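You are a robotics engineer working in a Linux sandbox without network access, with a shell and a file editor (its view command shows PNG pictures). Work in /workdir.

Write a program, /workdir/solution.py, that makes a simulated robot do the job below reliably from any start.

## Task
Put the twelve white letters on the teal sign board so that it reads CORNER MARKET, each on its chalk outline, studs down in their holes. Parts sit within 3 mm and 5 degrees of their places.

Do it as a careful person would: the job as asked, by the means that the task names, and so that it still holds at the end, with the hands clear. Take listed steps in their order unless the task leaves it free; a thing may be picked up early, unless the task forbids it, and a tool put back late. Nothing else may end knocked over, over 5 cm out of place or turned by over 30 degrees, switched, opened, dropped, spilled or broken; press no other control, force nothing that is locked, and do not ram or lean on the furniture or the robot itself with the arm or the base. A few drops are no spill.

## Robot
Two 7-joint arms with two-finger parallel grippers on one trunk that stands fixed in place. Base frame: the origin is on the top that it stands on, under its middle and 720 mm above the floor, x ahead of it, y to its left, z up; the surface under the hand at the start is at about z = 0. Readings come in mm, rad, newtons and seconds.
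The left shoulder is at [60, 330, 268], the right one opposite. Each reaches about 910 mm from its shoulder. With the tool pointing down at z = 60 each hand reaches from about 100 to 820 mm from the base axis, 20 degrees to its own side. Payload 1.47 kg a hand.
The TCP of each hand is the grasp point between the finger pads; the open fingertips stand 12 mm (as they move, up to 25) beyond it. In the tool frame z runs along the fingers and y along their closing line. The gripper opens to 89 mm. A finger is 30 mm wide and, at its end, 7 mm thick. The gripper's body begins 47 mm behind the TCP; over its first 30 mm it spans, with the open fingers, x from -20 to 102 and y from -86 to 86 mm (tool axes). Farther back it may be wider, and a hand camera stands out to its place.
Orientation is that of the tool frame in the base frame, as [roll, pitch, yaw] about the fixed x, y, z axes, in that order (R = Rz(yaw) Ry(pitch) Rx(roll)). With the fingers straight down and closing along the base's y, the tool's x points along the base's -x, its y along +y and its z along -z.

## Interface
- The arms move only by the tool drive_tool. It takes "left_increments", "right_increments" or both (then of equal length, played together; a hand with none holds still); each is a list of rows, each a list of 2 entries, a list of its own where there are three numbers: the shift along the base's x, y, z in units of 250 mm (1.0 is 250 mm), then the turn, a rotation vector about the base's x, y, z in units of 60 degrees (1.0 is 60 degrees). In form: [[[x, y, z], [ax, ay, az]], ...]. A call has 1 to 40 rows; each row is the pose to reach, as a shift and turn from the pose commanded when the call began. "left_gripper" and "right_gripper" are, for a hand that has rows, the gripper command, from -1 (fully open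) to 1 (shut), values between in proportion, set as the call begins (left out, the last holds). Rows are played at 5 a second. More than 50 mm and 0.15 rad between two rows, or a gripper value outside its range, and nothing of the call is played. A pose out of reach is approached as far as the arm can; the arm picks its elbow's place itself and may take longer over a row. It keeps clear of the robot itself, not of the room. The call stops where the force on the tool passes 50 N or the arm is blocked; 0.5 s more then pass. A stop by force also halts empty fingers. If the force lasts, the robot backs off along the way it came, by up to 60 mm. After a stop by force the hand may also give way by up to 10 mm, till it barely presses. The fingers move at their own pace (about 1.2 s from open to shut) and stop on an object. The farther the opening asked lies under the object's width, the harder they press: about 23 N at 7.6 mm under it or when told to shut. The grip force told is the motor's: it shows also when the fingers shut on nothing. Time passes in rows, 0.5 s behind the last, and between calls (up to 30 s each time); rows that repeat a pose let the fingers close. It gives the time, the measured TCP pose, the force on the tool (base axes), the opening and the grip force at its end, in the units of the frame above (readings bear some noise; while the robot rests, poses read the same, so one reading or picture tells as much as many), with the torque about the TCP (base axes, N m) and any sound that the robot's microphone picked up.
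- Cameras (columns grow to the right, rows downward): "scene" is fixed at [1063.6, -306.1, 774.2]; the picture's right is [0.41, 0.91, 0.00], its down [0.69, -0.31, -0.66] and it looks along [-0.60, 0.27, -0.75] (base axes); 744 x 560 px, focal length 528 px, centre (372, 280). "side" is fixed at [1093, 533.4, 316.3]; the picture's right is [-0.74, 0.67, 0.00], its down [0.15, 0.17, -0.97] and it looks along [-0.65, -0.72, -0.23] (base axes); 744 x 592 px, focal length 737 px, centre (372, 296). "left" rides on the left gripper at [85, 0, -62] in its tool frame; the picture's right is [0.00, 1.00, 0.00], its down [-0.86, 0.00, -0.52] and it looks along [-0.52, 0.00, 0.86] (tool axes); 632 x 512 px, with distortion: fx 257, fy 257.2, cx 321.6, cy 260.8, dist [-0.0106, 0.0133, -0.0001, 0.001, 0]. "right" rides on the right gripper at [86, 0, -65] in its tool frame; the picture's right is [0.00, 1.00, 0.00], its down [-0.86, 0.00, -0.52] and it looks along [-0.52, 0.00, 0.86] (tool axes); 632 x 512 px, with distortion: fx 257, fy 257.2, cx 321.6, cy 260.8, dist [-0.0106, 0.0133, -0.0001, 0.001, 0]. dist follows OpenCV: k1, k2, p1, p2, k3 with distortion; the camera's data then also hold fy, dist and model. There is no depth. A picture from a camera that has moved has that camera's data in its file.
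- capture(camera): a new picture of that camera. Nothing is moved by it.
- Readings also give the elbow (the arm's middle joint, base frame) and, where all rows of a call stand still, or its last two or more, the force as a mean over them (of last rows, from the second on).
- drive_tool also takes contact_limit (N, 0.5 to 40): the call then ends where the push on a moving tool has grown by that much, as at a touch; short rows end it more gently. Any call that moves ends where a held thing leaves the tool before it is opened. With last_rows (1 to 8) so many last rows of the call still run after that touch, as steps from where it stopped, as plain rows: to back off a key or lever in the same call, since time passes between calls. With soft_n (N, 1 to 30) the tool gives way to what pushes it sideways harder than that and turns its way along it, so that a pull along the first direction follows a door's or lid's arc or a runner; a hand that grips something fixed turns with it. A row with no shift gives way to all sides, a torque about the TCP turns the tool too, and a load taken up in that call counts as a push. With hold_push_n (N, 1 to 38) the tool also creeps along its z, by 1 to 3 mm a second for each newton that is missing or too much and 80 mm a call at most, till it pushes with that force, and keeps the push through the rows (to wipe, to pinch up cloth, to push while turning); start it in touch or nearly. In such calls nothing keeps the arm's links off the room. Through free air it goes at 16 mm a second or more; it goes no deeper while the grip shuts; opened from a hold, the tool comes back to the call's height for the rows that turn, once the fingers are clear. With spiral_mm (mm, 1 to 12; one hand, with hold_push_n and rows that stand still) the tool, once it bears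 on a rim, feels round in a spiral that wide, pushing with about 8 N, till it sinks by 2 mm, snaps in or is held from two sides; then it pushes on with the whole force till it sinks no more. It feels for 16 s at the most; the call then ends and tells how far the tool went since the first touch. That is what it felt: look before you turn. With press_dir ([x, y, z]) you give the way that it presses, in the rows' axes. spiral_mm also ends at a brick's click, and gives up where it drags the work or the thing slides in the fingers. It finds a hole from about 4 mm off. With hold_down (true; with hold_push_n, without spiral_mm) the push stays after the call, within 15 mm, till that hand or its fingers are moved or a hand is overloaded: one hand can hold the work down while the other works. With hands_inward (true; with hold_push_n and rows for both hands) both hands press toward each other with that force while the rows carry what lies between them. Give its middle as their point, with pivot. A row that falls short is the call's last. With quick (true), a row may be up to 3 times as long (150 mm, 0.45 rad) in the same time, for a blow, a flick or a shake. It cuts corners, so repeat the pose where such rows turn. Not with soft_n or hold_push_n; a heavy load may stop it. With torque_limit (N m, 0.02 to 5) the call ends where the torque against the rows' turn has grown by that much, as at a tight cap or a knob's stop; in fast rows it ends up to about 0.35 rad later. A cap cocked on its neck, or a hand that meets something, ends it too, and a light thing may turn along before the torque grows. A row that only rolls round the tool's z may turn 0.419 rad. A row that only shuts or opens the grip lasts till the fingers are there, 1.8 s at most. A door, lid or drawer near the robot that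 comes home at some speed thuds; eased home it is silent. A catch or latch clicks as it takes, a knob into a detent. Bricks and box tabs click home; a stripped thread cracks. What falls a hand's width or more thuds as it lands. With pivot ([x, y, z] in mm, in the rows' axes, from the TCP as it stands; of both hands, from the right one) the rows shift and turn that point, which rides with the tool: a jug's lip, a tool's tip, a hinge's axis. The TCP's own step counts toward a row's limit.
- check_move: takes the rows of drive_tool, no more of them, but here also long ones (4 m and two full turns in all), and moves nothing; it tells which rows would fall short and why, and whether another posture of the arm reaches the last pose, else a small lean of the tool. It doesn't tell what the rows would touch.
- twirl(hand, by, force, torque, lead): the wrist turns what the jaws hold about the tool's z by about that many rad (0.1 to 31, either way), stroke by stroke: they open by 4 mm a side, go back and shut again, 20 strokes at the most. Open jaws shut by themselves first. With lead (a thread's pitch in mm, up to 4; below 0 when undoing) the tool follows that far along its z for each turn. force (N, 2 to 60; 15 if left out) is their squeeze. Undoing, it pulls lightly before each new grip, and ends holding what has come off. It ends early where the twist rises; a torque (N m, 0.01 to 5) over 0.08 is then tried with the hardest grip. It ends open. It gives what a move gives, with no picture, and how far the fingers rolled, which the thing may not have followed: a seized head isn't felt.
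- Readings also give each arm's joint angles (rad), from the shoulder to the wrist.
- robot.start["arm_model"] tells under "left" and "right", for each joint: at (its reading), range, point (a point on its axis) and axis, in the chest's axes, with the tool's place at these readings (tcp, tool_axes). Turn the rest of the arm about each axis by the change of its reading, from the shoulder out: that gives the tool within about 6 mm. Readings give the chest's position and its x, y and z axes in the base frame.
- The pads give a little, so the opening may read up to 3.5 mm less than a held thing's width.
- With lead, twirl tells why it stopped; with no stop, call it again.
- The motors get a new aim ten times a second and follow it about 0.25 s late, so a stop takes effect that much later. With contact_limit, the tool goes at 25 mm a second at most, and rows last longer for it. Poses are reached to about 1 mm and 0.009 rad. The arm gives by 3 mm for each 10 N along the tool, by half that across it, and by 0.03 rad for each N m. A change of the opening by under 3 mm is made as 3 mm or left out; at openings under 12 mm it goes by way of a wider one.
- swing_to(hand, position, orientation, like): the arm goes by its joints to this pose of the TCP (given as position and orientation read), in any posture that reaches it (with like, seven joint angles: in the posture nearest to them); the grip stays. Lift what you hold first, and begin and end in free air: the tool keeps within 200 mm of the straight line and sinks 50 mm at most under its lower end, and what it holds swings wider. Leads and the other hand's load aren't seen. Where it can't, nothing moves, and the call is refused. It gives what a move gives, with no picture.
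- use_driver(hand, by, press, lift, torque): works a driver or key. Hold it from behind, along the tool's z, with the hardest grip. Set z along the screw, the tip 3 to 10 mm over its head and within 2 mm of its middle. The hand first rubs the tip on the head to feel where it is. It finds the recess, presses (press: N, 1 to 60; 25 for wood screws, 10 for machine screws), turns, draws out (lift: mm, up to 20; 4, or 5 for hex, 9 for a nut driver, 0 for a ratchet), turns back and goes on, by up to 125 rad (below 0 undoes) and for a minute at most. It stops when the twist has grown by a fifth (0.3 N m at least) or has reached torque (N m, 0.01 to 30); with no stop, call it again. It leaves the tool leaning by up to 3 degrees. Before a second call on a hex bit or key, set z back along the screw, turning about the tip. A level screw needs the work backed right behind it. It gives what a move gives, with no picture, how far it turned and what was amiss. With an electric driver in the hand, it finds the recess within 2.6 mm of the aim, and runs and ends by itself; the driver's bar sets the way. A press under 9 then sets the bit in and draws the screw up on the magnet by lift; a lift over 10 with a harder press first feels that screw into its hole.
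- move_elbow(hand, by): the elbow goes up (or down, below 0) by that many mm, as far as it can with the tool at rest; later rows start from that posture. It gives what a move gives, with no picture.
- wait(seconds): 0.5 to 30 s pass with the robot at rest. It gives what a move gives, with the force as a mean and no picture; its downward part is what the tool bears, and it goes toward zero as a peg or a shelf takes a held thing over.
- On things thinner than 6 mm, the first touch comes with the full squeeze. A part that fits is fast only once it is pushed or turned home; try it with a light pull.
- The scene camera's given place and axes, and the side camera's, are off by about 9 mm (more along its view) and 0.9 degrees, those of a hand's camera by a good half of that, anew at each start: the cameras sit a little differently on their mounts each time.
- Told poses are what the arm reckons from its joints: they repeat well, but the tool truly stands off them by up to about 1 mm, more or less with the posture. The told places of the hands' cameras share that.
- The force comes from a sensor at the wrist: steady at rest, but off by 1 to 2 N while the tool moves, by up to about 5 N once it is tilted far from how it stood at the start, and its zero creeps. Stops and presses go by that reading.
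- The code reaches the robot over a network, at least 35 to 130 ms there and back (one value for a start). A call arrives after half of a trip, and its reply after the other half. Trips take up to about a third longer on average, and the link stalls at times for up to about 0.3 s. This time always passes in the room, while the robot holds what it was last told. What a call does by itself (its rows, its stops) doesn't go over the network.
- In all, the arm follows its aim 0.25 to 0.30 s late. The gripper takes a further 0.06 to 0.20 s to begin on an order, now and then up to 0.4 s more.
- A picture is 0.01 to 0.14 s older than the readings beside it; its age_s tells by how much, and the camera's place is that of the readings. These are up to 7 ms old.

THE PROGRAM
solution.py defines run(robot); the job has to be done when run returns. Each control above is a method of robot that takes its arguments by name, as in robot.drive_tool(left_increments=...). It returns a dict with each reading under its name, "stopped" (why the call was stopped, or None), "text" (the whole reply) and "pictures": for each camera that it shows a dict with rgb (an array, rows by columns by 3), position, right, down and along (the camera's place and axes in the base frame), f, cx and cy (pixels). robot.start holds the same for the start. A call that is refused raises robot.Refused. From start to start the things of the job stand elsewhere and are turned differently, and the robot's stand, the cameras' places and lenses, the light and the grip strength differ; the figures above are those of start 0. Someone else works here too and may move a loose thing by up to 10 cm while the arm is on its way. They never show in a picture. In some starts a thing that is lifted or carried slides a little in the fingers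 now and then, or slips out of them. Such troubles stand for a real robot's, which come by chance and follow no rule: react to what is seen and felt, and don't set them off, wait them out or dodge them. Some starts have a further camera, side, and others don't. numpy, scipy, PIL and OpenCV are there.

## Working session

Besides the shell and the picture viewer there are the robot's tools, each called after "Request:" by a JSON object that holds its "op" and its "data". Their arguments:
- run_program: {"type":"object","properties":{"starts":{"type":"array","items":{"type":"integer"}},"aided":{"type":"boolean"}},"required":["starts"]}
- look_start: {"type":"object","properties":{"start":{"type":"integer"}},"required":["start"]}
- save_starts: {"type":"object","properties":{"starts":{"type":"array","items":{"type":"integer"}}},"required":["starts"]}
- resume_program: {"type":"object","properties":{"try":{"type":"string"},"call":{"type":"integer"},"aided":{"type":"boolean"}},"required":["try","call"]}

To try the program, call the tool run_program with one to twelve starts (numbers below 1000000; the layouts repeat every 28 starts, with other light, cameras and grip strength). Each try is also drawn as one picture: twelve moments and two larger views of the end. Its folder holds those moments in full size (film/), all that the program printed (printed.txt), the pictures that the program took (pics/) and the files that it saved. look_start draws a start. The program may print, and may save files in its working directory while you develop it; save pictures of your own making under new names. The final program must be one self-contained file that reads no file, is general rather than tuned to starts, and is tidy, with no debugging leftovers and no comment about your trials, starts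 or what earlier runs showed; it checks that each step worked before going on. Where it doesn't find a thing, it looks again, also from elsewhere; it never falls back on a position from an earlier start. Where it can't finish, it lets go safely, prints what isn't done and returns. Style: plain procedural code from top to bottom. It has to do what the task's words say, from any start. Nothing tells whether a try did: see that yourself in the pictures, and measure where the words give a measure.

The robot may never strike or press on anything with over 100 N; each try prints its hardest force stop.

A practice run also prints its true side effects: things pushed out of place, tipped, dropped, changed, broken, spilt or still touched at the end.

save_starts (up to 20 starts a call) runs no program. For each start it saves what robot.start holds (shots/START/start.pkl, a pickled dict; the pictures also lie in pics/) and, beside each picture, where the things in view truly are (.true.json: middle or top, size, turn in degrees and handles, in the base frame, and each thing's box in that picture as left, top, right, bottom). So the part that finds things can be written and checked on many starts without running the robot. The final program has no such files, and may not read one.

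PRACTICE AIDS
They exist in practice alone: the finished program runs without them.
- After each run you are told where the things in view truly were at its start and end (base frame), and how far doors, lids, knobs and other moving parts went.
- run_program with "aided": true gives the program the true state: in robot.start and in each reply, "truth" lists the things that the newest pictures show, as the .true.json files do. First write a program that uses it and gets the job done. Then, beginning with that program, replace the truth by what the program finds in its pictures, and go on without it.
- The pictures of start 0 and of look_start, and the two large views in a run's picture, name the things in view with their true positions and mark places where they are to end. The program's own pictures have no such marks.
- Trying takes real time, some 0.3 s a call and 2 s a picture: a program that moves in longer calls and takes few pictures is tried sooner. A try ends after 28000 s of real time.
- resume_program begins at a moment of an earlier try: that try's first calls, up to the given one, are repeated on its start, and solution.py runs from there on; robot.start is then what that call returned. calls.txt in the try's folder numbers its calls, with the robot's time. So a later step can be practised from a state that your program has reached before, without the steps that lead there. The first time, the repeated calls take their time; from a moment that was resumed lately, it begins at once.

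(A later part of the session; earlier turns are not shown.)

Request:
{"op": "run_program", "data": {"starts": [1,2,3,4,5,6,11,12], "aided": true}}

```text
start 1: the program ran to its end; ended at 1042 s after 734 calls; force stops 1, the hardest at 104 N; side effects: sign o2 on the floor; sign e11 on the floor; picture: runs/011_start1/film.png
truly, at the start (base frame, mm): cut c letter middle [401.0, -113.0, 30.0], turned 180.0 degrees; cut o letter middle [38.0, 178.0, 14.0], turned 152.0 degrees; cut r letter middle [328.0, -248.0, 14.0], turned 46.0 degrees; cut n letter middle [659.0, -113.0, 30.0], turned 180.0 degrees; cut e letter middle [403.0, -299.0, 13.0], turned -29.0 degrees; cut r letter middle [699.0, 169.0, 14.0], turned -5.0 degrees; cut m letter middle [733.0, -162.0, 18.0], turned -135.0 degrees; cut a letter middle [509.0, -285.0, 12.0], turned 86.0 degrees; cut r letter middle [320.0, -123.0, 14.0], turned -6.0 degrees; cut k letter middle [707.0, -293.0, 14.0], turned 27.0 degrees; cut e letter middle [790.0, -13.0, 14.0], turned 162.0 degrees; cut t letter middle [232.0, -120.0, 12.0], turned 75.0 degrees; sign board middle [405.0, 36.0, 20.0], turned 180.0 degrees; sign jig board middle [405.0, -54.0, 13.0], turned 180.0 degrees
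truly, at the end (base frame, mm): cut c letter middle [526.0, -4.0, 30.0], turned 180.0 degrees; cut o letter middle [-182.0, 795.0, -706.0], turned 36.0 degrees; cut r letter middle [416.0, 77.0, 30.0], turned 180.0 degrees; cut n letter middle [371.0, -4.0, 30.0], turned 180.0 degrees; cut e letter middle [318.0, 77.0, 30.0], turned 180.0 degrees; cut r letter middle [422.0, -5.0, 30.0], turned 180.0 degrees; cut m letter middle [530.0, 78.0, 30.0], turned 180.0 degrees; cut a letter middle [470.0, 77.0, 30.0], turned -180.0 degrees; cut r letter middle [280.0, -4.0, 30.0], turned 180.0 degrees; cut k letter middle [365.0, 78.0, 30.0], turned 180.0 degrees; cut e letter middle [-271.0, -706.0, -706.0], turned -180.0 degrees; cut t letter middle [274.0, 78.0, 30.0], turned 180.0 degrees
6.0], [-38.0, -345.0]]
[230 934|1583]   REFUSED it found no way there; nothing moved
[230 934|1583]   swing FAILED
[230 934|1583]   travel FAILED
[230 934|1583]   travel FAILED
[230 934|1583]   travel FAILED
[231 939|1591]   REFUSED it found no way there; nothing moved
[231 939|1591]   swing FAILED
[231 939|1591]   travel FAILED
[231 939|1592]   REFUSED it found no way there; nothing moved
[231 939|1592]   swing FAILED
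[231 939|1592]   travel FAILED
[233 947|1604] rescan [-30.5 336.8] 35 n 10 gone [] new [] doubts [[-23.0, 323.0]]
[233 947|1604]   travel FAILED
[233 947|1604]   travel FAILED
[233 952|1610]   REFUSED it found no way there; nothing moved
[233 952|1610]   swing FAILED
[233 952|1610]   travel FAILED
[234 955|1615]   REFUSED it found no way there; nothing moved
[234 955|1615]   swing FAILED
[234 955|1615]   travel FAILED
[234 955|1615]   travel FAILED
[234 955|1615]   travel FAILED
[234 955|1616]   REFUSED it found no way there; nothing moved
[234 955|1616]   swing FAILED
[234 955|1616]   travel FAILED
[235 961|1624] rescan [ -28.3 -327.8] 35 n 10 gone [] new [] doubts [[-23.0, -327.0]]
[236 968|1633] rescan [1013.4  246.2] 35 n 10 gone [] new [] doubts [[1027.0, 200.0]]
[239 976|1645] rescan [813.4 395.1] 35 n 10 gone [] new [] doubts []
[242 983|1655] rescan [292.3 409. ] 35 n 10 gone [] new [] doubts []
[245 990|1665] rescan [394.1  27.1] 35 n 10 gone [] new [] doubts [[398.0, 22.0], [381.0, 76.0], [352.0, 20.0], [430.0, 47.0]]
[248 996|1677] rescan [351.6  41.7] 35 n 10 gone [] new [] doubts [[341.0, 76.0], [329.0, 15.0], [387.0, 24.0], [365.0, 77.0]]
[251 1006|1692] rescan [  51.8 -416.6] 35 n 10 gone [] new [] doubts []
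[251 1011|1707]   stop: swing_to stopped (right hand): the force on the tool passed its limit at 104 N (the readings are from after the stop); the commanded pose is now the measured one | clock: 1010.6 left_position: [362.4, 535.9, 392.9] left_orientation: [2.918, 0.196, 2.878] left_wrist_force: [0.1, -0.4, 0.6] left_ft_torque: [0.05, 0.03, 0.02] left_gripper_width: 19.7 left_finger_force: 0.0 left_joint angles: [-0.614, -0.604, 0.01, 2.203, 0.009, 1.248, 2.295] left_elbow: [-39.9, 2
[251 1011|1707]   swing FAILED
[251 1011|1707]   travel FAILED
[254 1022|1732] rescan [120.4 407.6] 35 n 10 gone [] new [] doubts []
[255 1026|1737] rescan [998.1 245.6] 35 n 10 gone [] new [] doubts [[1025.0, 205.0]]
[257 1038|1755] rescan [ -38.2 -344.6] 35 n 10 gone [] new [] doubts [[-23.0, -327.0]]
Not done: these letters aren't set: O E

start 2: the program ran to its end; ended at 513 s after 336 calls; force stops 0; side effects: none; picture: runs/011_start2/film.png
truly, at the start (base frame, mm): cut c letter middle [401.0, -113.0, 30.0], turned 180.0 degrees; cut o letter middle [133.0, 84.0, 30.0], turned -90.0 degrees; cut r letter middle [262.0, -112.0, 14.0], turned 60.0 degrees; cut n letter middle [489.0, -288.0, 14.0], turned -153.0 degrees; cut e letter middle [644.0, -288.0, 13.0], turned -130.0 degrees; cut r letter middle [686.0, 177.0, 14.0], turned -122.0 degrees; cut m letter middle [573.0, -113.0, 30.0], turned 180.0 degrees; cut a letter middle [259.0, -184.0, 12.0], turned 142.0 degrees; cut r letter middle [176.0, -122.0, 14.0], turned 82.0 degrees; cut k letter middle [752.0, -194.0, 14.0], turned 65.0 degrees; cut e letter middle [763.0, 99.0, 16.0], turned 8.0 degrees; cut t letter middle [487.0, -113.0, 30.0], turned 90.0 degrees; sign board middle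 [405.0, 36.0, 20.0], turned 180.0 degrees; sign jig board middle [405.0, -54.0, 13.0], turned 180.0 degrees
truly, at the end (base frame, mm): cut c letter middle [527.0, -5.0, 30.0], turned 180.0 degrees; cut o letter middle [473.0, -4.0, 30.0], turned -179.0 degrees; cut r letter middle [281.0, -4.0, 30.0], turned 180.0 degrees; cut n letter middle [372.0, -5.0, 30.0], turned 0.0 degrees; cut e letter middle [325.0, -4.0, 30.0], turned -180.0 degrees; cut r letter middle [423.0, -5.0, 30.0], turned 180.0 degrees; cut m letter middle [531.0, 77.0, 30.0], turned 180.0 degrees; cut a letter middle [471.0, 77.0, 30.0], turned 179.0 degrees; cut r letter middle [417.0, 77.0, 30.0], turned 180.0 degrees; cut k letter middle [366.0, 77.0, 30.0], turned 180.0 degrees; cut e letter middle [318.0, 77.0, 30.0], turned 180.0 degrees; cut t letter middle [274.0, 77.0, 30.0], turned 180.0 degrees
[80 408|852]   held True [-0.  -0.1 -0.2] [ 0.3 -0.2  0.2] 83/0.55 w 56.0
[80 414|859]    lower [-0. -0. -6.] 2 h -0.3 err [ 0.9 -0.5]
[81 416|863]   track K 1 [ 0.1 -0.7 -0.1] [-0.   0.2  0.1] 145/0.61
[81 416|863] TAKE K(760,-319,13 y-120 t180) lean 30 right w56 c11.4 -> [295.3 232.4] lean 60
[82 419|866]   track K 1 [-0.6  0.2 -0.4] [ 0.3 -0.4 -0.1] 158/0.66
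[83 426|875]   held True [-0.   0.2 -0.8] [ 0.   0.1 -0.1] 94/0.59 w 56.0
[84 430|882]   held True [-1.9 -0.3 -0.2] [0.  0.4 0.1] 108/0.60 w 56.0
[84 435|890]    lower [-0. -0. -6.] 2 h -0.9 err [-0.1 -0.5]
[85 437|893]   track K 1 [ 0.6 -0.3 -1. ] [-0.1  0.  -0.1] 181/0.69
[85 437|894] TAKE K(316,-311,21 y88 t90) lean 60 right w56 c3.8 -> 9 lean 30
[86 446|902]   track K 1 [ 0.  -0.7  0.5] [0.1 0.3 0.5] 91/0.51
[87 453|911]   held True [-0.2  0.1  0.1] [-0.5 -0.  -0.1] 89/0.56 w 56.0
[88 456|918]    drift [-0.4  0.4]
[88 456|918]   held True [ 1.6 -0.   0.9] [-0.1 -0.3  0.2] 163/0.74 w 56.0
[88 462|935]    lower [ 0.  0. -2.] 3 h 0.0 err [ 0.5 -0.3]
[89 464|942]   track K 1 [ 0.6 -0.  -0.4] [ 0.2 -0.1 -0.1] 159/0.80
[89 464|942] TAKE E(769,101,14 y8 t21) lean 14 left w56 c2.4 -> 10 lean 30
[90 473|950]   track E 1 [-1.2 -0.1  0.9] [-0.3  3.4 -0.8] 98/0.75
[91 481|959]   held True [0.4 1.5 1.2] [-1.5  3.5 -1.1] 88/0.54 w 56.0
[92 485|967]    drift [ 0.6 -0.3]
[92 485|967]   held True [-1.2 -0.7 -0.1] [1.1 0.6 0.9] 203/0.74 w 56.0
[92 490|985]    lower [ 0.  0. -2.] 3 h -0.3 err [ 0.5 -0.1]
[93 493|993]   track E 1 [ 0.5 -0.2  0.8] [-0.6 -2.4 -0.1] 79/0.61
[97 502|1005]   track O 3 [0.9 0.8 1.6] [-0.4  0.3  0.8] 125/0.67
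[97 502|1005]   track C 3 [0.1 0.4 1.1] [-0.3  0.   0.3] 135/0.67
[97 502|1005]   track R 3 [1.3 0.5 0.6] [-0.4  0.8  0.2] 118/0.66
[97 502|1005]   track R 3 [-0.2  0.6  0.8] [ 0.1  1.4 -0.1] 128/0.69
[97 502|1005]   track M 3 [0.4 0.6 1.6] [ 0.5 -0.2 -0. ] 148/0.64
[97 502|1005]   track A 3 [0.4 0.3 0.3] [ 0.3  0.2 -0.7] 120/0.66
[97 502|1005] rescan [490.4  35.8] 100 n 12 gone [] new [] doubts []
[101 510|1015]   track E 3 [ 0.2 -0.1 -0. ] [ 0.3 -0.3 -0.4] 93/0.57
[101 510|1015]   track E 3 [0.4 0.8 0.9] [-0.3  0.7  0.2] 124/0.65
[101 510|1015]   track K 3 [0.8 0.1 1.8] [ 0.1 -0.6 -0. ] 116/0.62
[101 510|1015]   track N 3 [0.2 0.4 0.8] [-0.2 -0.4  0.3] 117/0.61
[101 510|1015]   track R 3 [1.1 0.7 1.3] [-0.3 -0.   0. ] 136/0.66
[101 510|1015]   track T 3 [0.3 0.8 1.1] [ 0.4  0.8 -0.3] 83/0.63
[101 510|1016] rescan [320.4  35.9] 100 n 12 gone [] new [] doubts []
All letters are set.

start 3: the program ran to its end; ended at 644 s after 422 calls; force stops 0; side effects: none; picture: runs/011_start3/film.png
truly, at the start (base frame, mm): cut c letter middle [401.0, -113.0, 30.0], turned 180.0 degrees; cut o letter middle [133.0, 84.0, 30.0], turned -90.0 degrees; cut r letter middle [380.0, -279.0, 14.0], turned -9.0 degrees; cut n letter middle [738.0, -137.0, 14.0], turned -20.0 degrees; cut e letter middle [463.0, -303.0, 13.0], turned 64.0 degrees; cut r letter middle [757.0, 95.0, 21.0], turned -112.0 degrees; cut m letter middle [573.0, -113.0, 30.0], turned 180.0 degrees; cut a letter middle [283.0, -168.0, 12.0], turned -139.0 degrees; cut r letter middle [133.0, -12.0, 30.0], turned -180.0 degrees; cut k letter middle [668.0, -291.0, 23.0], turned -86.0 degrees; cut e letter middle [512.0, 182.0, 13.0], turned -96.0 degrees; cut t letter middle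 [197.0, -151.0, 12.0], turned 43.0 degrees; sign board middle [405.0, 36.0, 20.0], turned 180.0 degrees; sign jig board middle [405.0, -54.0, 13.0], turned 180.0 degrees
truly, at the end (base frame, mm): cut c letter middle [526.0, -6.0, 30.0], turned -180.0 degrees; cut o letter middle [473.0, -6.0, 30.0], turned 0.0 degrees; cut r letter middle [417.0, 77.0, 30.0], turned 180.0 degrees; cut n letter middle [371.0, -5.0, 30.0], turned 0.0 degrees; cut e letter middle [319.0, 77.0, 30.0], turned 180.0 degrees; cut r letter middle [422.0, -5.0, 30.0], turned -180.0 degrees; cut m letter middle [531.0, 76.0, 30.0], turned 180.0 degrees; cut a letter middle [471.0, 77.0, 30.0], turned 179.0 degrees; cut r letter middle [281.0, -5.0, 30.0], turned 180.0 degrees; cut k letter middle [366.0, 77.0, 30.0], turned 180.0 degrees; cut e letter middle [325.0, -5.0, 30.0], turned 180.0 degrees; cut t letter middle [275.0, 77.0, 30.0], turned -180.0 degrees
track K 1 [ 0.6  0.3 -0. ] [ 0.1 -0.2  0. ] 146/0.81
[104 565|1136] TAKE T(296,234,10 y-61 t16) lean 6 right w56 c1.0 -> 11 lean 15
[105 568|1139]   track T 1 [ 0.1 -0.2  0.4] [-0.2  0.  -0.1] 118/0.71
[106 574|1150]   held True [ 0.4  0.7 -0.3] [ 0.2 -0.1  0. ] 106/0.68 w 56.0
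[107 578|1157]    drift [ 1.1 -0.4]
[107 578|1157]   held True [0.1 0.1 0.4] [0.1 0.4 0.5] 120/0.68 w 56.0
[107 582|1173]    lower [ 0.  0. -2.] 3 h 7.6 err [-0.6  0.2]
[107 584|1201]    lower [ 0.  0. -2.] 15 h 7.1 err [-0.6  0.1]
[108 586|1209]   held True [-0.3  0.1  0.4] [-0.3  0.2  0. ] 112/0.65 w 56.0
[108 590|1223]    lower [ 0.  0. -2.] 3 h 9.4 err [ 0.9 -0.5]
[108 592|1240]    lower [ 1.4  0.  -2. ] 3 h 9.2 err [0.9 0.3]
[108 594|1256]    lower [ 0.7  1.2 -2. ] 3 h 9.3 err [0.6 1.7]
[108 597|1269]    lower [-0.7  1.2 -2. ] 3 h 7.6 err [-0.4  0.6]
[108 599|1288]    lower [-0.3  0.6 -2. ] 15 h 6.2 err [-1.2  0.2]
[109 600|1294]   held True [ 0.1  0.3 -0. ] [-0.3  0.1 -0. ] 118/0.67 w 56.0
[109 605|1306]    lower [ 0.  0. -2.] 3 h 9.2 err [1.  0.6]
[109 607|1316]    lower [ 2.4  0.  -2. ] 3 h 9.2 err [2.4 0. ]
[109 610|1328]    lower [ 1.8  1.5 -2. ] 3 h 9.3 err [1.8 1.7]
[109 612|1340]    lower [ 0.4  2.4 -2. ] 3 h 9.2 err [0.  2.3]
[109 615|1352]    lower [-1.2  2.1 -2. ] 3 h 9.2 err [-1.5  1.7]
[109 617|1365]    lower [-2.3  0.8 -2. ] 3 h 7.8 err [-1.4  0.9]
[109 619|1391]    lower [-1.1  0.4 -2. ] 15 h -1.0 err [-1.5  0.4]
[110 622|1398]   track T 1 [-0.2  1.  -0.1] [ 0.4  0.3 -0. ] 152/0.85
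[114 632|1409]   track R 3 [ 0.8 -1.1 -2.2] [-0.3  0.3  0.1] 121/0.73
[114 632|1409]   track O 3 [ 1.2 -1.4 -1.9] [-0.4 -0.5  0. ] 116/0.78
[114 632|1410]   track A 3 [ 1.4 -0.7 -2. ] [ 0.3 -0.2 -0.6] 136/0.78
[114 632|1410]   track C 3 [ 0.1 -0.8 -0.8] [-0.2 -0.4  0.4] 142/0.82
[114 632|1410]   track M 3 [ 0.1 -1.  -0.6] [ 0.1 -0.5 -0. ] 201/0.80
[114 632|1410]   track R 3 [ 1.3 -0.2 -2.1] [-0.3  0.6 -0.1] 134/0.76
[114 632|1410] rescan [490.3  35.4] 100 n 12 gone [] new [] doubts []
[118 640|1421]   track R 3 [ 1.2 -0.2 -2.2] [-0.3  0.5 -0.2] 135/0.76
[118 640|1421]   track E 3 [ 1.3 -0.4 -0.8] [-0.3 -0.  -0.1] 115/0.71
[118 640|1421]   track N 3 [-0.   0.1 -0.5] [-0.1 -0.3 -0.2] 151/0.78
[118 640|1421]   track K 3 [ 1.7  0.1 -0.9] [ 0.2 -0.4 -0.3] 136/0.75
[118 640|1421]   track T 3 [ 0.   0.9 -0.7] [-0.2  0.4  0.3] 97/0.75
[118 640|1421]   track E 3 [ 0.6  0.7 -1.1] [ 0.1 -0.1 -0.2] 133/0.77
[118 640|1421] rescan [320.3  35.7] 100 n 12 gone [] new [] doubts []
All letters are set.

start 4: the program ran to its end; ended at 1221 s after 923 calls; force stops 0; side effects: sign e5 is still touched; picture: runs/011_start4/film.png
truly, at the start (base frame, mm): cut c letter middle [401.0, -113.0, 30.0], turned 180.0 degrees; cut o letter middle [133.0, 84.0, 30.0], turned -90.0 degrees; cut r letter middle [231.0, -95.0, 16.0], turned 139.0 degrees; cut n letter middle [744.0, -115.0, 14.0], turned -17.0 degrees; cut e letter middle [670.0, -298.0, 16.0], turned -78.0 degrees; cut r letter middle [685.0, 168.0, 14.0], turned -133.0 degrees; cut m letter middle [317.0, -164.0, 14.0], turned -162.0 degrees; cut a letter middle [293.0, -266.0, 12.0], turned -87.0 degrees; cut r letter middle [97.0, 155.0, 20.0], turned -164.0 degrees; cut k letter middle [611.0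, -278.0, 14.0], turned -109.0 degrees; cut e letter middle [794.0, 18.0, 16.0], turned 175.0 degrees; cut t letter middle [495.0, -262.0, 20.0], turned -105.0 degrees; sign board middle [405.0, 36.0, 20.0], turned -180.0 degrees; sign jig board middle [405.0, -54.0, 13.0], turned 180.0 degrees
truly, at the end (base frame, mm): cut c letter middle [526.0, -4.0, 30.0], turned -179.0 degrees; cut o letter middle [472.0, -4.0, 30.0], turned -179.0 degrees; cut r letter middle [280.0, -4.0, 30.0], turned 180.0 degrees; cut n letter middle [371.0, -4.0, 30.0], turned 0.0 degrees; cut e letter middle [368.0, -541.0, 371.0], turned 95.0 degrees; cut r letter middle [422.0, -4.0, 30.0], turned -180.0 degrees; cut m letter middle [530.0, 78.0, 30.0], turned -180.0 degrees; cut a letter middle [470.0, 78.0, 30.0], turned 180.0 degrees; cut r letter middle [416.0, 78.0, 30.0], turned -180.0 degrees; cut k letter middle [365.0, 78.0, 30.0], turned -180.0 degrees; cut e letter middle [324.0, -4.0, 30.0], turned -180.0 degrees; cut t letter middle [274.0, 78.0, 30.0], turned 180.0 degrees
.3 0.2 0.4] [-0.1 -0.4 -0.2] 91/0.54
[244 1099|2220] rescan [405.9  36.3] inf n 11 gone [] new [] doubts [[-28.0, -327.0], [-29.0, 337.0], [56.0, -415.0], [817.0, 396.0], [116.0, 408.0], [309.0, 409.0], [411.0, 24.0], [865.0, 395.0], [699.0, 402.0], [417.0, 409.0], [-38.0, -341.0], [127.0, 389.0]]
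[244 1099|2221]   travel FAILED
[244 1099|2221]   travel FAILED
[245 1113|2241]   travel FAILED
[245 1113|2241]   travel FAILED
[245 1113|2242]   REFUSED it found no way there; nothing moved
[245 1113|2242]   swing FAILED
[245 1113|2242]   travel FAILED
[245 1113|2242]   REFUSED it found no way there; nothing moved
[245 1113|2242]   swing FAILED
[245 1113|2242]   travel FAILED
[245 1114|2244]   REFUSED it found no way there; nothing moved
[245 1114|2244]   swing FAILED
[245 1114|2244]   travel FAILED
[245 1114|2244]   REFUSED it found no way there; nothing moved
[245 1114|2244]   swing FAILED
[245 1114|2244]   travel FAILED
[245 1114|2245]   REFUSED it found no way there; nothing moved
[245 1114|2245]   swing FAILED
[245 1114|2245]   travel FAILED
[245 1114|2246]   REFUSED it found no way there; nothing moved
[245 1114|2246]   swing FAILED
[245 1114|2246]   travel FAILED
[245 1116|2248] rescan [ -28.1 -327. ] 35 n 11 gone [] new [] doubts [[-22.0, -319.0]]
[245 1124|2260]   REFUSED it found no way there; nothing moved
[245 1124|2260]   swing FAILED
[245 1124|2260]   travel FAILED
[245 1124|2260]   travel FAILED
[245 1124|2261]   travel FAILED
[247 1130|2271] rescan [-29.1 337.1] 35 n 11 gone [] new [] doubts [[-23.0, 326.0]]
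[250 1144|2294] rescan [  55.8 -414.7] 35 n 11 gone [] new [] doubts []
[253 1156|2312] rescan [816.7 396.3] 35 n 11 gone [] new [] doubts []
[256 1163|2324] rescan [115.7 407.7] 35 n 11 gone [] new [] doubts []
[259 1170|2335] rescan [308.8 408.6] 35 n 11 gone [] new [] doubts []
[262 1176|2345] rescan [864.8 394.6] 35 n 11 gone [] new [] doubts []
[265 1182|2356] rescan [698.6 402.5] 35 n 11 gone [] new [] doubts []
[268 1188|2366] rescan [417.2 409.2] 35 n 11 gone [] new [] doubts []
[269 1197|2380]   REFUSED it found no way there; nothing moved
[269 1197|2380]   swing FAILED
[269 1197|2380]   travel FAILED
[269 1198|2383] rescan [ -38.4 -341.5] 35 n 11 gone [] new [] doubts [[-22.0, -317.0], [-23.0, -341.0]]
[269 1201|2386]   REFUSED it found no way there; nothing moved
[269 1201|2386]   swing FAILED
[269 1201|2386]   travel FAILED
[272 1218|2414] rescan [126.9 389. ] 35 n 11 gone [] new [] doubts []
Not done: these letters aren't set: E

start 5: the program ran to its end; ended at 619 s after 385 calls; force stops 0; side effects: none; picture: runs/011_start5/film.png
truly, at the start (base frame, mm): cut c letter middle [401.0, -113.0, 30.0], turned 180.0 degrees; cut o letter middle [213.0, -142.0, 14.0], turned 112.0 degrees; cut r letter middle [646.0, -287.0, 14.0], turned -178.0 degrees; cut n letter middle [752.0, -68.0, 18.0], turned 18.0 degrees; cut e letter middle [721.0, -274.0, 16.0], turned -173.0 degrees; cut r letter middle [760.0, 53.0, 20.0], turned 71.0 degrees; cut m letter middle [435.0, -290.0, 14.0], turned -95.0 degrees; cut a letter middle [355.0, -274.0, 13.0], turned -36.0 degrees; cut r letter middle [314.0, -174.0, 14.0], turned 71.0 degrees; cut k letter middle [737.0, -160.0, 14.0], turned -16.0 degrees; cut e letter middle [652.0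, 169.0, 16.0], turned -137.0 degrees; cut t letter middle [487.0, -113.0, 30.0], turned 90.0 degrees; sign board middle [405.0, 36.0, 20.0], turned 180.0 degrees; sign jig board middle [405.0, -54.0, 13.0], turned 180.0 degrees
truly, at the end (base frame, mm): cut c letter middle [525.0, -5.0, 30.0], turned 180.0 degrees; cut o letter middle [472.0, -5.0, 30.0], turned 180.0 degrees; cut r letter middle [421.0, -5.0, 30.0], turned -180.0 degrees; cut n letter middle [370.0, -5.0, 30.0], turned -180.0 degrees; cut e letter middle [323.0, -5.0, 30.0], turned 180.0 degrees; cut r letter middle [280.0, -4.0, 30.0], turned -180.0 degrees; cut m letter middle [530.0, 76.0, 30.0], turned 179.0 degrees; cut a letter middle [470.0, 77.0, 30.0], turned 180.0 degrees; cut r letter middle [416.0, 77.0, 30.0], turned 180.0 degrees; cut k letter middle [365.0, 77.0, 30.0], turned 180.0 degrees; cut e letter middle [318.0, 77.0, 30.0], turned -180.0 degrees; cut t letter middle [274.0, 78.0, 30.0], turned 179.0 degrees
985] TAKE E(723,-277,15 y135 t90) lean 60 right w56 c3.0 -> 4 lean 30
[89 526|993]   track E 1 [-0.   0.7 -0.3] [-0.3 -0.1 -0.2] 126/0.61
[90 533|1001]   held True [-0.  -0.5  0. ] [1.  0.1 0.6] 138/0.67 w 56.1
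[91 538|1011]   held True [ 0.6 -0.1  1.2] [-0.5  1.7 -0.4] 170/0.70 w 56.1
[91 543|1026]    lower [ 0.  0. -2.] 3 h 7.8 err [0.8 0.4]
[91 545|1054]    lower [ 0.  0. -2.] 15 h 0.5 err [0.7 0.3]
[92 548|1073]   track E 1 [-0.1 -0.2  0.3] [ 0.1 -0.4 -0.3] 199/0.78
[92 548|1073] TAKE R(761,51,20 y71 t29) lean 22 right w40 c6.1 -> [301.2 232.6] lean 38
[93 553|1080]   track R 1 [-0.2  0.2  1.7] [ 0.3 -0.   0.1] 118/0.76
[94 561|1106]   held True [-6.  -0.2  2.1] [-1.5 -4.6 -1. ] 109/0.75 w 39.6
[95 565|1115]   held True [-0.7  1.  -0.4] [-0.7 -0.3 -0.1] 110/0.77 w 39.6
[95 570|1125]    lower [-0. -0. -6.] 2 h -0.0 err [-0.1  0.1]
[96 573|1129]   track R 1 [-1.   0.5  0.2] [-0.1  0.2  0.4] 122/0.73
[96 573|1129] TAKE R(299,239,14 y149 t19) lean 10 right w56 c0.8 -> 5 lean 15
[97 578|1137]   track R 1 [-0.2  0.6 -0.4] [-0.7  0.1  0.1] 106/0.64
[98 586|1149]   held True [-0.4 -0.4 -0.1] [ 0.4 -0.  -0.5] 75/0.56 w 56.1
[99 588|1156]    drift [-0.5 -0.1]
[99 588|1156]   held True [ 0.1  0.4 -0.8] [0.3 0.1 0.4] 179/0.80 w 56.1
[99 594|1182]    lower [ 0.  0. -2.] 3 h 0.4 err [-0.3  0.2]
[100 596|1192]   track R 1 [-0.1 -0.2  0.1] [-0.4  0.5  0.2] 227/0.88
[104 606|1207]   track O 3 [-0.5 -0.5 -0. ] [-0.3 -0.1 -0.2] 177/0.80
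[104 606|1207]   track C 3 [-0.4 -0.9 -0. ] [-0.3 -0.2  0.1] 195/0.81
[104 606|1207]   track A 3 [-0.3 -0.2 -0.1] [ 0.1  0.  -0.3] 171/0.78
[104 606|1207]   track R 3 [-0.4  0.  -0.3] [ 0.1  0.2 -0.4] 159/0.74
[104 606|1207]   track M 3 [-0.7 -1.3  0. ] [ 0.2 -0.1 -0.6] 257/0.79
[104 606|1207]   track R 3 [-0.5 -0.3 -0.2] [-0.1  0.3  0.2] 139/0.75
[104 606|1207] rescan [490.8  34.8] 100 n 12 gone [] new [] doubts []
[104 606|1208]   REFUSED it found no way there; nothing moved
[104 606|1208]   swing FAILED
[104 606|1208]   travel FAILED
[108 616|1222]   track R 3 [ 0.1 -0.6 -0.8] [-0.5  0.5  0.1] 132/0.76
[108 616|1222]   track N 3 [-0.5  0.2 -1. ] [ 0.1 -0.1 -0.1] 149/0.76
[108 616|1222]   track K 3 [ 0.  -0.4 -0.2] [ 0.1 -0.3 -0.1] 208/0.79
[108 616|1222]   track T 3 [ 0.4  0.4 -0.5] [-0.8  0.1 -0.8] 110/0.73
[108 616|1222]   track E 3 [ 1.9 -0.3 -1. ] [ 0.1  0.  -0.1] 193/0.78
[108 616|1222]   track E 3 [-0.6 -0.6 -0.4] [-0.1  0.4 -0.3] 137/0.68
[108 616|1223] rescan [320.8  35.7] 100 n 12 gone [] new [] doubts []
All letters are set.

start 6: the program ran to its end; ended at 800 s after 534 calls; force stops 0; side effects: none; picture: runs/011_start6/film.png
truly, at the start (base frame, mm): cut c letter middle [401.0, -113.0, 30.0], turned -180.0 degrees; cut o letter middle [176.0, -163.0, 14.0], turned -139.0 degrees; cut r letter middle [501.0, -287.0, 14.0], turned 160.0 degrees; cut n letter middle [418.0, -292.0, 14.0], turned 165.0 degrees; cut e letter middle [729.0, -146.0, 13.0], turned -5.0 degrees; cut r letter middle [803.0, 95.0, 14.0], turned 0.0 degrees; cut m letter middle [573.0, -113.0, 30.0], turned -180.0 degrees; cut a letter middle [306.0, -136.0, 12.0], turned 47.0 degrees; cut r letter middle [133.0, -12.0, 30.0], turned -180.0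 degrees; cut k letter middle [329.0, -254.0, 13.0], turned 133.0 degrees; cut e letter middle [672.0, 171.0, 13.0], turned 63.0 degrees; cut t letter middle [707.0, -263.0, 14.0], turned -64.0 degrees; sign board middle [405.0, 36.0, 20.0], turned -180.0 degrees; sign jig board middle [405.0, -54.0, 13.0], turned -180.0 degrees
truly, at the end (base frame, mm): cut c letter middle [526.0, -4.0, 30.0], turned 180.0 degrees; cut o letter middle [473.0, -4.0, 30.0], turned 179.0 degrees; cut r letter middle [423.0, -4.0, 30.0], turned 180.0 degrees; cut n letter middle [372.0, -4.0, 30.0], turned -180.0 degrees; cut e letter middle [324.0, -5.0, 30.0], turned -180.0 degrees; cut r letter middle [417.0, 78.0, 30.0], turned 180.0 degrees; cut m letter middle [530.0, 78.0, 30.0], turned 180.0 degrees; cut a letter middle [471.0, 78.0, 30.0], turned 179.0 degrees; cut r letter middle [281.0, -4.0, 30.0], turned 180.0 degrees; cut k letter middle [366.0, 78.0, 30.0], turned -180.0 degrees; cut e letter middle [319.0, 77.0, 30.0], turned 180.0 degrees; cut t letter middle [707.0, -263.0, 14.0], turned -64.0 degrees
[ 0.1  0.2 -0.3] 164/0.72
[144 696|1216]   track E 3 [0.3 0.4 0.2] [-0.1 -0.4 -0.3] 122/0.67
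[144 696|1216]   track A 3 [0.1 0.1 0.1] [-0.4 -0.2 -0.7] 131/0.69
[144 696|1216]   track E 3 [ 0.1 -0.5  0.7] [-0.1 -0.3  0.1] 139/0.67
[144 696|1216]   track R 3 [0.1 0.  1.1] [-0.3  0.4  0. ] 126/0.68
[144 696|1216]   track M 3 [-0.2  0.3  0.7] [-0.2 -0.6 -0. ] 217/0.71
[144 696|1216]   track K 3 [-0.4  0.   1.5] [-0.1  0.2 -0. ] 173/0.70
[144 696|1216]   track N 3 [-0.3 -0.2  1.1] [-0.5  0.   0. ] 172/0.68
[144 696|1216]   track R 3 [ 0.4 -0.   0.1] [-0.2  0.4 -0.2] 110/0.65
[144 696|1217] rescan [405.   35.9] inf n 12 gone [] new [] doubts []
[144 696|1218]   NO PLAN T(708,-263,13 y-64 t179)
[164 745|1285]   track R 3 [ 0.1  0.  -0.2] [-0.3  0.2 -0.2] 158/0.70
[164 745|1285]   track O 3 [0.3 0.1 0.5] [ 0.2  0.3 -1. ] 141/0.72
[164 745|1285]   track C 3 [-0.1  0.2  0.4] [ 0.3 -0.3 -0.3] 179/0.76
[164 745|1285]   track E 3 [ 0.4  0.4 -0.3] [-0.1 -0.7 -0.3] 116/0.67
[164 745|1285]   track A 3 [ 0.3  0.3 -0.4] [-0.3  0.2 -0.7] 125/0.69
[164 745|1285]   track E 3 [-0.  -0.6  0.2] [-0.1  0.5  0.2] 134/0.66
[164 745|1285]   track R 3 [0.2 0.1 0.7] [-0.2  0.7  0. ] 127/0.67
[164 745|1285]   track M 3 [-0.4  0.4  0.5] [-0.1 -0.4 -0. ] 228/0.73
[164 745|1286]   track K 3 [-0.5  0.2  1.1] [-0.   0.3 -0. ] 169/0.68
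[164 745|1286]   track N 3 [-0.2 -0.2  0.4] [-0.4 -0.1 -0. ] 148/0.62
[164 745|1286]   track R 3 [ 0.5  0.1 -0.3] [-0.1  1.  -0.2] 108/0.65
[164 745|1286] rescan [405.   35.9] inf n 12 gone [] new [] doubts []
[164 745|1287]   NO PLAN T(708,-263,13 y-64 t179)
[184 796|1348]   track R 3 [ 0.2 -0.1 -0.2] [-0.3 -0.2 -0.3] 146/0.67
[184 796|1348]   track O 3 [ 0.3 -0.   0.5] [-0.   0.1 -0.6] 133/0.70
[184 796|1348]   track C 3 [-0.2  0.   0.6] [ 0.   0.1 -0.1] 171/0.74
[184 796|1348]   track E 3 [ 0.3  0.3 -0.3] [-0.2 -0.4 -0.4] 107/0.65
[184 796|1348]   track A 3 [0.3 0.2 0.1] [-0.3  0.1 -0.7] 131/0.71
[184 796|1348]   track E 3 [-0.2 -0.6  0.5] [-0.2  0.6  0.2] 131/0.65
[184 796|1348]   track R 3 [0.2 0.1 1.1] [-0.3  0.7  0.1] 128/0.68
[184 796|1349]   track M 3 [-0.3  0.2  0.5] [-0.2 -0.5 -0.1] 228/0.73
[184 796|1349]   track K 3 [-0.2  0.1  1.5] [-0.1  0.2 -0. ] 170/0.68
[184 796|1349]   track N 3 [ 0.  -0.1  1.1] [-0.5 -0.3  0.1] 154/0.64
[184 796|1349]   track R 3 [0.6 0.1 0.1] [-0.1  0.4 -0.3] 112/0.66
[184 796|1349] rescan [405.   35.9] inf n 12 gone [] new [] doubts []
[184 796|1350]   NO PLAN T(708,-263,14 y-64 t180)
Not done: these letters aren't set: T

start 11: the program ran to its end; ended at 599 s after 393 calls; force stops 0; side effects: none; picture: runs/011_start11/film.png
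truly, at the start (base frame, mm): cut c letter middle [401.0, -113.0, 30.0], turned -180.0 degrees; cut o letter middle [301.0, 172.0, 14.0], turned -37.0 degrees; cut r letter middle [739.0, -98.0, 16.0], turned 143.0 degrees; cut n letter middle [640.0, -283.0, 14.0], turned -111.0 degrees; cut e letter middle [311.0, -263.0, 13.0], turned 6.0 degrees; cut r letter middle [766.0, 50.0, 14.0], turned 148.0 degrees; cut m letter middle [573.0, -113.0, 30.0], turned -180.0 degrees; cut a letter middle [568.0, -307.0, 14.0], turned -104.0 degrees; cut r letter middle [304.0, -96.0, 14.0], turned -179.0 degrees; cut k letter middle [731.0, -253.0, 14.0], turned -105.0 degrees; cut e letter middle [689.0, 150.0, 20.0], turned -149.0 degrees; cut t letter middle [487.0, -113.0, 30.0], turned 90.0 degrees; sign board middle [405.0, 36.0, 20.0], turned -180.0 degrees; sign jig board middle [405.0, -54.0, 13.0], turned -180.0 degrees
truly, at the end (base frame, mm): cut c letter middle [526.0, -4.0, 30.0], turned 180.0 degrees; cut o letter middle [472.0, -4.0, 30.0], turned 0.0 degrees; cut r letter middle [417.0, 78.0, 30.0], turned 180.0 degrees; cut n letter middle [372.0, -4.0, 30.0], turned 0.0 degrees; cut e letter middle [319.0, 77.0, 30.0], turned 180.0 degrees; cut r letter middle [280.0, -5.0, 30.0], turned 180.0 degrees; cut m letter middle [531.0, 78.0, 30.0], turned 180.0 degrees; cut a letter middle [471.0, 78.0, 30.0], turned 180.0 degrees; cut r letter middle [423.0, -4.0, 30.0], turned -180.0 degrees; cut k letter middle [366.0, 78.0, 30.0], turned 180.0 degrees; cut e letter middle [325.0, -4.0, 30.0], turned -180.0 degrees; cut t letter middle [274.0, 78.0, 30.0], turned 180.0 degrees
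.8  0.2]
[93 513|981]   held True [ 0.5  0.1 -0.3] [ 0.1 -0.   0. ] 171/0.78 w 56.0
[93 517|996]    lower [ 0.  0. -2.] 3 h 9.4 err [0.9 0.5]
[93 519|1008]    lower [ 1.4  0.  -2. ] 3 h 10.0 err [ 1.6 -0.2]
[93 522|1021]    lower [ 0.7  1.2 -2. ] 3 h 8.5 err [0.4 1. ]
[93 524|1056]    lower [ 0.4  0.6 -2. ] 15 h 8.0 err [0.3 0.8]
[94 526|1063]   held True [ 0.4 -0.   0. ] [-0.   0.1 -0.1] 171/0.77 w 56.0
[94 530|1082]    lower [ 0.  0. -2.] 3 h 7.1 err [-0.2  0.1]
[94 532|1113]    lower [ 0.  0. -2.] 15 h 6.4 err [-0.3  0.1]
[95 534|1122]   held True [-0.   0.1 -0.2] [-0.1  0.   0.1] 161/0.77 w 56.0
[95 534|1122]   insert FAILED
[95 534|1122]   replan right w56 c4.4 -> [ 480.3 -318.7] lean 14
[96 536|1129]   held True [-0.3 -0.3  0.1] [0.1 0.1 0.2] 104/0.64 w 56.0
[96 542|1142]    lower [-0. -0. -6.] 2 h -0.2 err [-0.1  0.2]
[97 544|1146]   track A 1 [-0.   0.3 -0.4] [ 0.4 -0.3 -0.5] 120/0.69
[97 544|1146]   deliver FAILED
[101 553|1160] rescan [ 480.3 -318.4] 110 n 12 gone [] new [] doubts []
[101 553|1160] TAKE A(480,-318,11 y120 t13) lean 13 right w56 c1.3 -> 7 lean 0
[102 556|1165]   track A 1 [-0.2  0.2  0.1] [ 0.2 -0.3 -0. ] 122/0.69
[103 563|1177]   held True [-0.5 -0.4 -0.4] [-0.4 -0.3 -0.2] 103/0.64 w 56.0
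[104 566|1184]   held True [0.3 0.6 0.2] [-0.2 -0.  -0.2] 157/0.77 w 56.0
[104 571|1207]    lower [ 0.  0. -2.] 3 h 6.2 err [-0.9 -0.3]
[104 573|1249]    lower [ 0.  0. -2.] 15 h -0.2 err [-0.7 -0.1]
[105 576|1266]   track A 1 [0.  0.1 0. ] [ 0.   0.3 -0.5] 200/0.86
[109 586|1278]   track C 3 [ 0.8  0.2 -0.5] [-0.4 -0.1 -0.2] 161/0.78
[109 586|1278]   track R 3 [ 0.4  0.5 -0.4] [ 0.2  0.3 -0.2] 147/0.76
[109 586|1278]   track R 3 [-0.5 -0.1 -1.2] [-0.2  0.5  0.3] 110/0.70
[109 586|1278]   track O 3 [-0.   0.1 -0.5] [-0.4 -0.  -0.3] 129/0.75
[109 586|1278]   track M 3 [ 0.6  0.4 -0.4] [ 0.1 -0.1 -0.1] 239/0.82
[109 586|1278]   track A 3 [-0.3  0.2 -0.4] [ 0.   0.1 -0.5] 159/0.77
[109 586|1278] rescan [490.4  36.1] 100 n 12 gone [] new [] doubts []
[113 596|1290]   track R 3 [-0.5 -0.  -1.3] [ 0.   0.3 -0.2] 132/0.75
[113 596|1290]   track E 3 [ 0.5  0.4 -1.6] [-0.2 -0.5  0.2] 110/0.70
[113 596|1290]   track E 3 [-0.   0.3 -1.1] [0.2 0.4 0. ] 169/0.76
[113 596|1290]   track K 3 [ 0.8  1.5 -0.6] [ 0.3  0.  -0.1] 143/0.77
[113 596|1290]   track N 3 [ 0.8  0.3 -0.6] [-0.1 -0.2 -0.2] 146/0.74
[113 596|1290]   track T 3 [ 0.8  0.6 -0.7] [ 0.4  0.5 -0.6] 107/0.78
[113 596|1291] rescan [320.4  36.1] 100 n 12 gone [] new [] doubts []
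All letters are set.

start 12: the program ran to its end; ended at 948 s after 645 calls; force stops 0; side effects: none; picture: runs/011_start12/film.png
truly, at the start (base frame, mm): cut c letter middle [401.0, -113.0, 30.0], turned 180.0 degrees; cut o letter middle [133.0, 84.0, 30.0], turned -90.0 degrees; cut r letter middle [453.0, -286.0, 14.0], turned 30.0 degrees; cut n letter middle [791.0, -62.0, 20.0], turned -19.0 degrees; cut e letter middle [722.0, -176.0, 13.0], turned 0.0 degrees; cut r letter middle [785.0, 148.0, 14.0], turned 1.0 degrees; cut m letter middle [667.0, -302.0, 14.0], turned -43.0 degrees; cut a letter middle [169.0, -146.0, 12.0], turned 65.0 degrees; cut r letter middle [133.0, -12.0, 30.0], turned -180.0 degrees; cut k letter middle [659.0, -201.0, 30.0], turned 180.0 degrees; cut e letter middle [563.0, 185.0, 13.0], turned 160.0 degrees; cut t letter middle [259.0, -170.0, 12.0], turned -139.0 degrees; sign board middle [405.0, 36.0, 20.0], turned 180.0 degrees; sign jig board middle [405.0, -54.0, 13.0], turned 180.0 degrees
truly, at the end (base frame, mm): cut c letter middle [526.0, -5.0, 30.0], turned -180.0 degrees; cut o letter middle [472.0, -6.0, 30.0], turned 0.0 degrees; cut r letter middle [416.0, 77.0, 30.0], turned 180.0 degrees; cut n letter middle [372.0, -5.0, 30.0], turned 0.0 degrees; cut e letter middle [324.0, -5.0, 30.0], turned -180.0 degrees; cut r letter middle [422.0, -5.0, 30.0], turned 180.0 degrees; cut m letter middle [531.0, 77.0, 30.0], turned -180.0 degrees; cut a letter middle [471.0, 77.0, 30.0], turned 180.0 degrees; cut r letter middle [280.0, -5.0, 30.0], turned 180.0 degrees; cut k letter middle [365.0, 77.0, 30.0], turned 180.0 degrees; cut e letter middle [318.0, 77.0, 30.0],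 turned 180.0 degrees; cut t letter middle [275.0, 77.0, 30.0], turned -180.0 degrees
[158 838|1502] TAKE R(549,294,28 y29 t90) lean 45 left w40 c8.4 -> [542.6 300.7] lean 38
[159 845|1508]   track R 1 [-0.2 -0.4 -1.4] [-1.3  0.6  0.1] 107/0.54
[160 852|1516]   held True [-0.5 -0.4 -0.4] [ 0.2 -0.7  0.6] 82/0.78 w 40.1
[161 856|1523]   held False [0. 0. 0.] [0. 0. 0.] 35/0.34 w 40.1
[161 865|1535]    lower [-0. -0. -6.] 2 h 0.2 err [ 0.3 -0. ]
[162 868|1539]   track R 1 [ 0.2 -1.2 -0.2] [ 0.8 -1.2  0.4] 95/0.51
[162 868|1539]   deliver FAILED
[166 876|1553] rescan [550.6 289.4] 110 n 12 gone [] new [] doubts []
[166 876|1554] TAKE R(548,293,28 y29 t90) lean 45 left w40 c8.8 -> [540.7 297.4] lean 38
[167 882|1560]   track R 1 [-0.3 -0.9 -1.3] [-1.5  0.6  0.2] 101/0.53
[168 888|1571]   held True [-0.5 -0.2 -0.4] [ 0.5 -1.2  0.8] 79/0.76 w 40.1
[169 892|1580]   held True [ 0.6 -0.1 -2.1] [ 1.2 -0.6  1.2] 38/0.37 w 40.1
[169 898|1590]    lower [-0. -0. -6.] 2 h 0.6 err [0.  0.2]
[170 900|1594]   track R 1 [-0.6  0.8 -0.3] [ 0.  -0.   1.6] 117/0.67
[170 900|1595] TAKE R(541,300,13 y30 t22) lean 12 left w56 c0.8 -> 2 lean 15
[171 905|1602]   track R 1 [ 0.1 -0.9  0.3] [ 0.5  0.3 -0.4] 167/0.77
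[172 912|1614]   held True [ 0.2  0.5 -0.1] [-0.9  0.2 -0.8] 136/0.72 w 56.0
[173 917|1626]    drift [-0.1  0.5]
[173 917|1626]   held True [-0.7 -0.  -0. ] [0.4 0.2 0.1] 180/0.78 w 56.0
[173 922|1640]    lower [ 0.  0. -2.] 3 h 8.3 err [-0.1 -0.2]
[173 924|1676]    lower [ 0.  0. -2.] 15 h -0.3 err [0.5 0.3]
[174 926|1689]   track R 1 [-0.3 -0.8  0.1] [-0.4 -0.2 -0.3] 185/0.80
[178 936|1704]   track R 3 [-0.5 -0.6 -0. ] [-0.2  0.1 -0.1] 179/0.79
[178 936|1704]   track O 3 [-0.5 -0.9 -0. ] [-0.3 -0.  -0.4] 156/0.75
[178 936|1704]   track A 3 [-0.1 -0.8  0. ] [-0.1  0.3 -0.2] 152/0.75
[178 936|1704]   track C 3 [-2.  -0.   0.9] [-0.4  0.3  0.3] 167/0.75
[178 936|1704]   track R 3 [-1.5 -0.4  0.7] [-0.3  0.6 -0.2] 167/0.77
[178 936|1704]   track M 3 [-1.6 -0.2  0.6] [ 0.1 -0.1  0.1] 205/0.75
[178 936|1704] rescan [490.9  35.2] 100 n 12 gone [] new [] doubts []
[182 944|1718]   track R 3 [-0.2 -0.  -0. ] [-0.1 -0.1 -0.5] 157/0.74
[182 944|1719]   track N 3 [-0.2 -0.4  0.1] [-0.2  0.  -0.1] 173/0.75
[182 944|1719]   track T 3 [ 0.   0.1 -0. ] [0.3 0.8 0.1] 104/0.71
[182 944|1719]   track E 3 [ 0.1  0.6 -0.2] [ 0.1 -0.8 -0.1] 123/0.65
[182 944|1719]   track E 3 [-1.8 -0.9  1.1] [-0.3 -0.1  0.3] 161/0.74
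[182 944|1719]   track K 3 [-1.5 -0.1  1. ] [ 0.2 -0.2 -0. ] 153/0.70
[182 944|1719] rescan [320.9  35.7] 100 n 12 gone [] new [] doubts []
All letters are set.
```

```bash
cd /workdir && grep -v "  track .* 3 \|drift\|held True\|lower\|swing FAILED\|REFUSED\|track . 1" runs/011_start1/printed.txt | cut -c1-210 | awk 'NR<=62'
```

```text
[30 90|86] cal left [405.2  35.9  26.3] yaw 0.07 mount [-1.8  0.5  8.1] [-0.5 -0.1  0.4] neutral 0.13
[30 90|86] cal right [405.8  35.5  25.4] yaw -0.01 mount [-0.4  0.7 -4.3] [-0.4  0.1 -0.3] neutral 0.15
[30 90|153] rescan [405.5  35.7] inf n 12 gone [] new ['R(699,169,14 y-5 t19)132/0.68', 'R(320,-123,14 y-6 t0)104/0.67', 'R(328,-248,14 y46 t18)140/0.72', 'A(509,-286,11 y86 t14)80/0.57', 'E(791,-14,13 y162 t17
[30 90|172] TAKE N(659,-114,30 y-180 t0) lean 0 right w56 c0.4 -> 3 lean 0
[31 126|200]   stop: drive_tool stopped in row 5 (right hand): the held thing left the tool; the commanded pose is now the measured one | clock: 126.2 left_position: [362.0, 536.4, 392.7] left_orientation: [3.0
[31 126|200]   held False [0. 0. 0.] [0. 0. 0.] 164/0.76 w 6.5
[31 126|200]   deliver FAILED
[35 135|211] rescan [ 659.7 -113.7] 110 n 12 gone [] new ['N(659,-114,29 y1 t0)120/0.71'] doubts []
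[35 135|211] TAKE N(659,-114,29 y1 t0) lean 0 right w46 c0.5 -> 3 lean 0
[39 158|244] TAKE C(401,-113,30 y-180 t0) lean 0 right w47 c0.7 -> 0 lean 0
[43 184|283] TAKE R(320,-123,14 y-6 t0) lean 0 right w56 c0.8 -> 5 lean 0
[47 212|321] TAKE T(232,-120,12 y75 t17) lean 6 right w56 c0.9 -> 11 lean 15
[51 238|352] TAKE R(328,-248,14 y46 t18) lean 10 right w56 c0.7 -> 8 lean 15
[55 258|379] TAKE R(699,169,14 y-5 t19) lean 17 left w40 c5.2 -> [529.2 232.6] lean 17
[59 282|405] TAKE R(532,234,14 y-61 t19) lean 19 left w56 c0.7 -> 2 lean 0
[63 305|440] TAKE E(404,-299,13 y-29 t22) lean 22 left w56 c0.9 -> 4 lean 0
[65 321|456]   replan left w56 c0.4 -> 10 lean 0
[67 332|486] TAKE A(509,-286,11 y86 t14) lean 28 left w56 c1.1 -> 7 lean 15
[71 359|542] TAKE M(734,-163,16 y-135 t21) lean 20 right w56 c2.3 -> 6 lean 30
[75 392|642] TAKE K(707,-294,14 y26 t17) lean 17 right w56 c0.7 -> 9 lean 0
[79 419|708] TAKE O(38,178,14 y153 t179) lean 16 right w56 c16.4 -> [303. 237.] lean 15
[81 436|732]   stop: swing_to stopped (right hand): the held thing left the tool; the commanded pose is now the measured one | clock: 435.7 left_position: [362.3, 536.5, 392.6] left_orientation: [2.911, -0.183,
[81 436|732]   travel FAILED
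[81 436|732]   carry FAILED
[81 436|732]   deliver FAILED
[85 447|751] rescan [302.2 235.9] 110 n 12 gone [] new ['O(310,230,13 y-10 t180)134/0.64'] doubts []
[85 447|752] TAKE O(310,230,13 y-10 t180) lean 30 right w56 c12.5 -> [334.  282.9] lean 60
[85 451|757]   travel FAILED
[85 451|757]   take FAILED
[89 461|772]   recheck O(310,230,13 y-10 t180) None -> O(310,230,13 y170 t179)
[89 461|772] rescan [310.3 230.2] 110 n 12 gone [] new [] doubts []
[89 461|772] TAKE E(791,-14,13 y162 t179) lean 30 right w30 c13.3 -> [420.1 290.1] lean 60
[91 473|842]   travel FAILED
[91 473|842]   carry FAILED
[91 473|843]   travel FAILED
[91 473|843]   carry FAILED
[91 473|843]   carry FAILED
[91 473|844]   carry FAILED
[91 473|844]   carry FAILED
[91 473|844]   carry FAILED
[91 473|844]   carry FAILED
[91 473|844]   deliver FAILED
[95 491|872] rescan [791. -14.] 110 n 11 gone [] new [] doubts []
[95 491|873] TAKE O(310,230,13 y170 t179) lean 29 left w56 c13.0 -> [541.  288.9] lean 60
[97 507|899]   stop: swing_to stopped (left hand): the held thing left the tool; the commanded pose is now the measured one | clock: 507.2 left_position: [494.7, 250.6, 116.0] left_orientation: [-2.74, -0.206, 
[97 507|899]   travel FAILED
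[97 507|899]   carry FAILED
[97 507|899]   deliver FAILED
[101 516|916] rescan [490.3 254.1] 110 n 10 gone [] new [] doubts [[511.0, 380.0], [443.0, 127.0], [497.0, 117.0], [471.0, 384.0]]
[104 524|930] rescan [511.1 379.7] 35 n 10 gone [] new [] doubts [[541.0, 413.0]]
[107 530|941] rescan [443.  127.5] 35 n 10 gone [] new [] doubts [[450.0, 98.0], [400.0, 100.0]]
[110 536|952] rescan [497.4 117.1] 35 n 10 gone [] new [] doubts []
[113 542|964] rescan [471.4 384.2] 35 n 10 gone [] new [] doubts [[509.0, 413.0]]
[133 592|1060] rescan [405.5  35.7] inf n 10 gone [] new [] doubts [[-31.0, 337.0], [-27.0, -326.0], [1015.0, 247.0], [814.0, 395.0], [118.0, 407.0], [292.0, 409.0], [353.0, 38.0], [394.0, 26.0], [415.0, 408.0]
[133 600|1074]   travel FAILED
[133 603|1081]   travel FAILED
[133 603|1081]   travel FAILED
[133 603|1081]   travel FAILED
[135 608|1093] rescan [-30.7 336.9] 35 n 10 gone [] new [] doubts [[-23.0, 326.0]]
[135 608|1093]   travel FAILED
[135 608|1093]   travel FAILED
[135 613|1102]   travel FAILED
```

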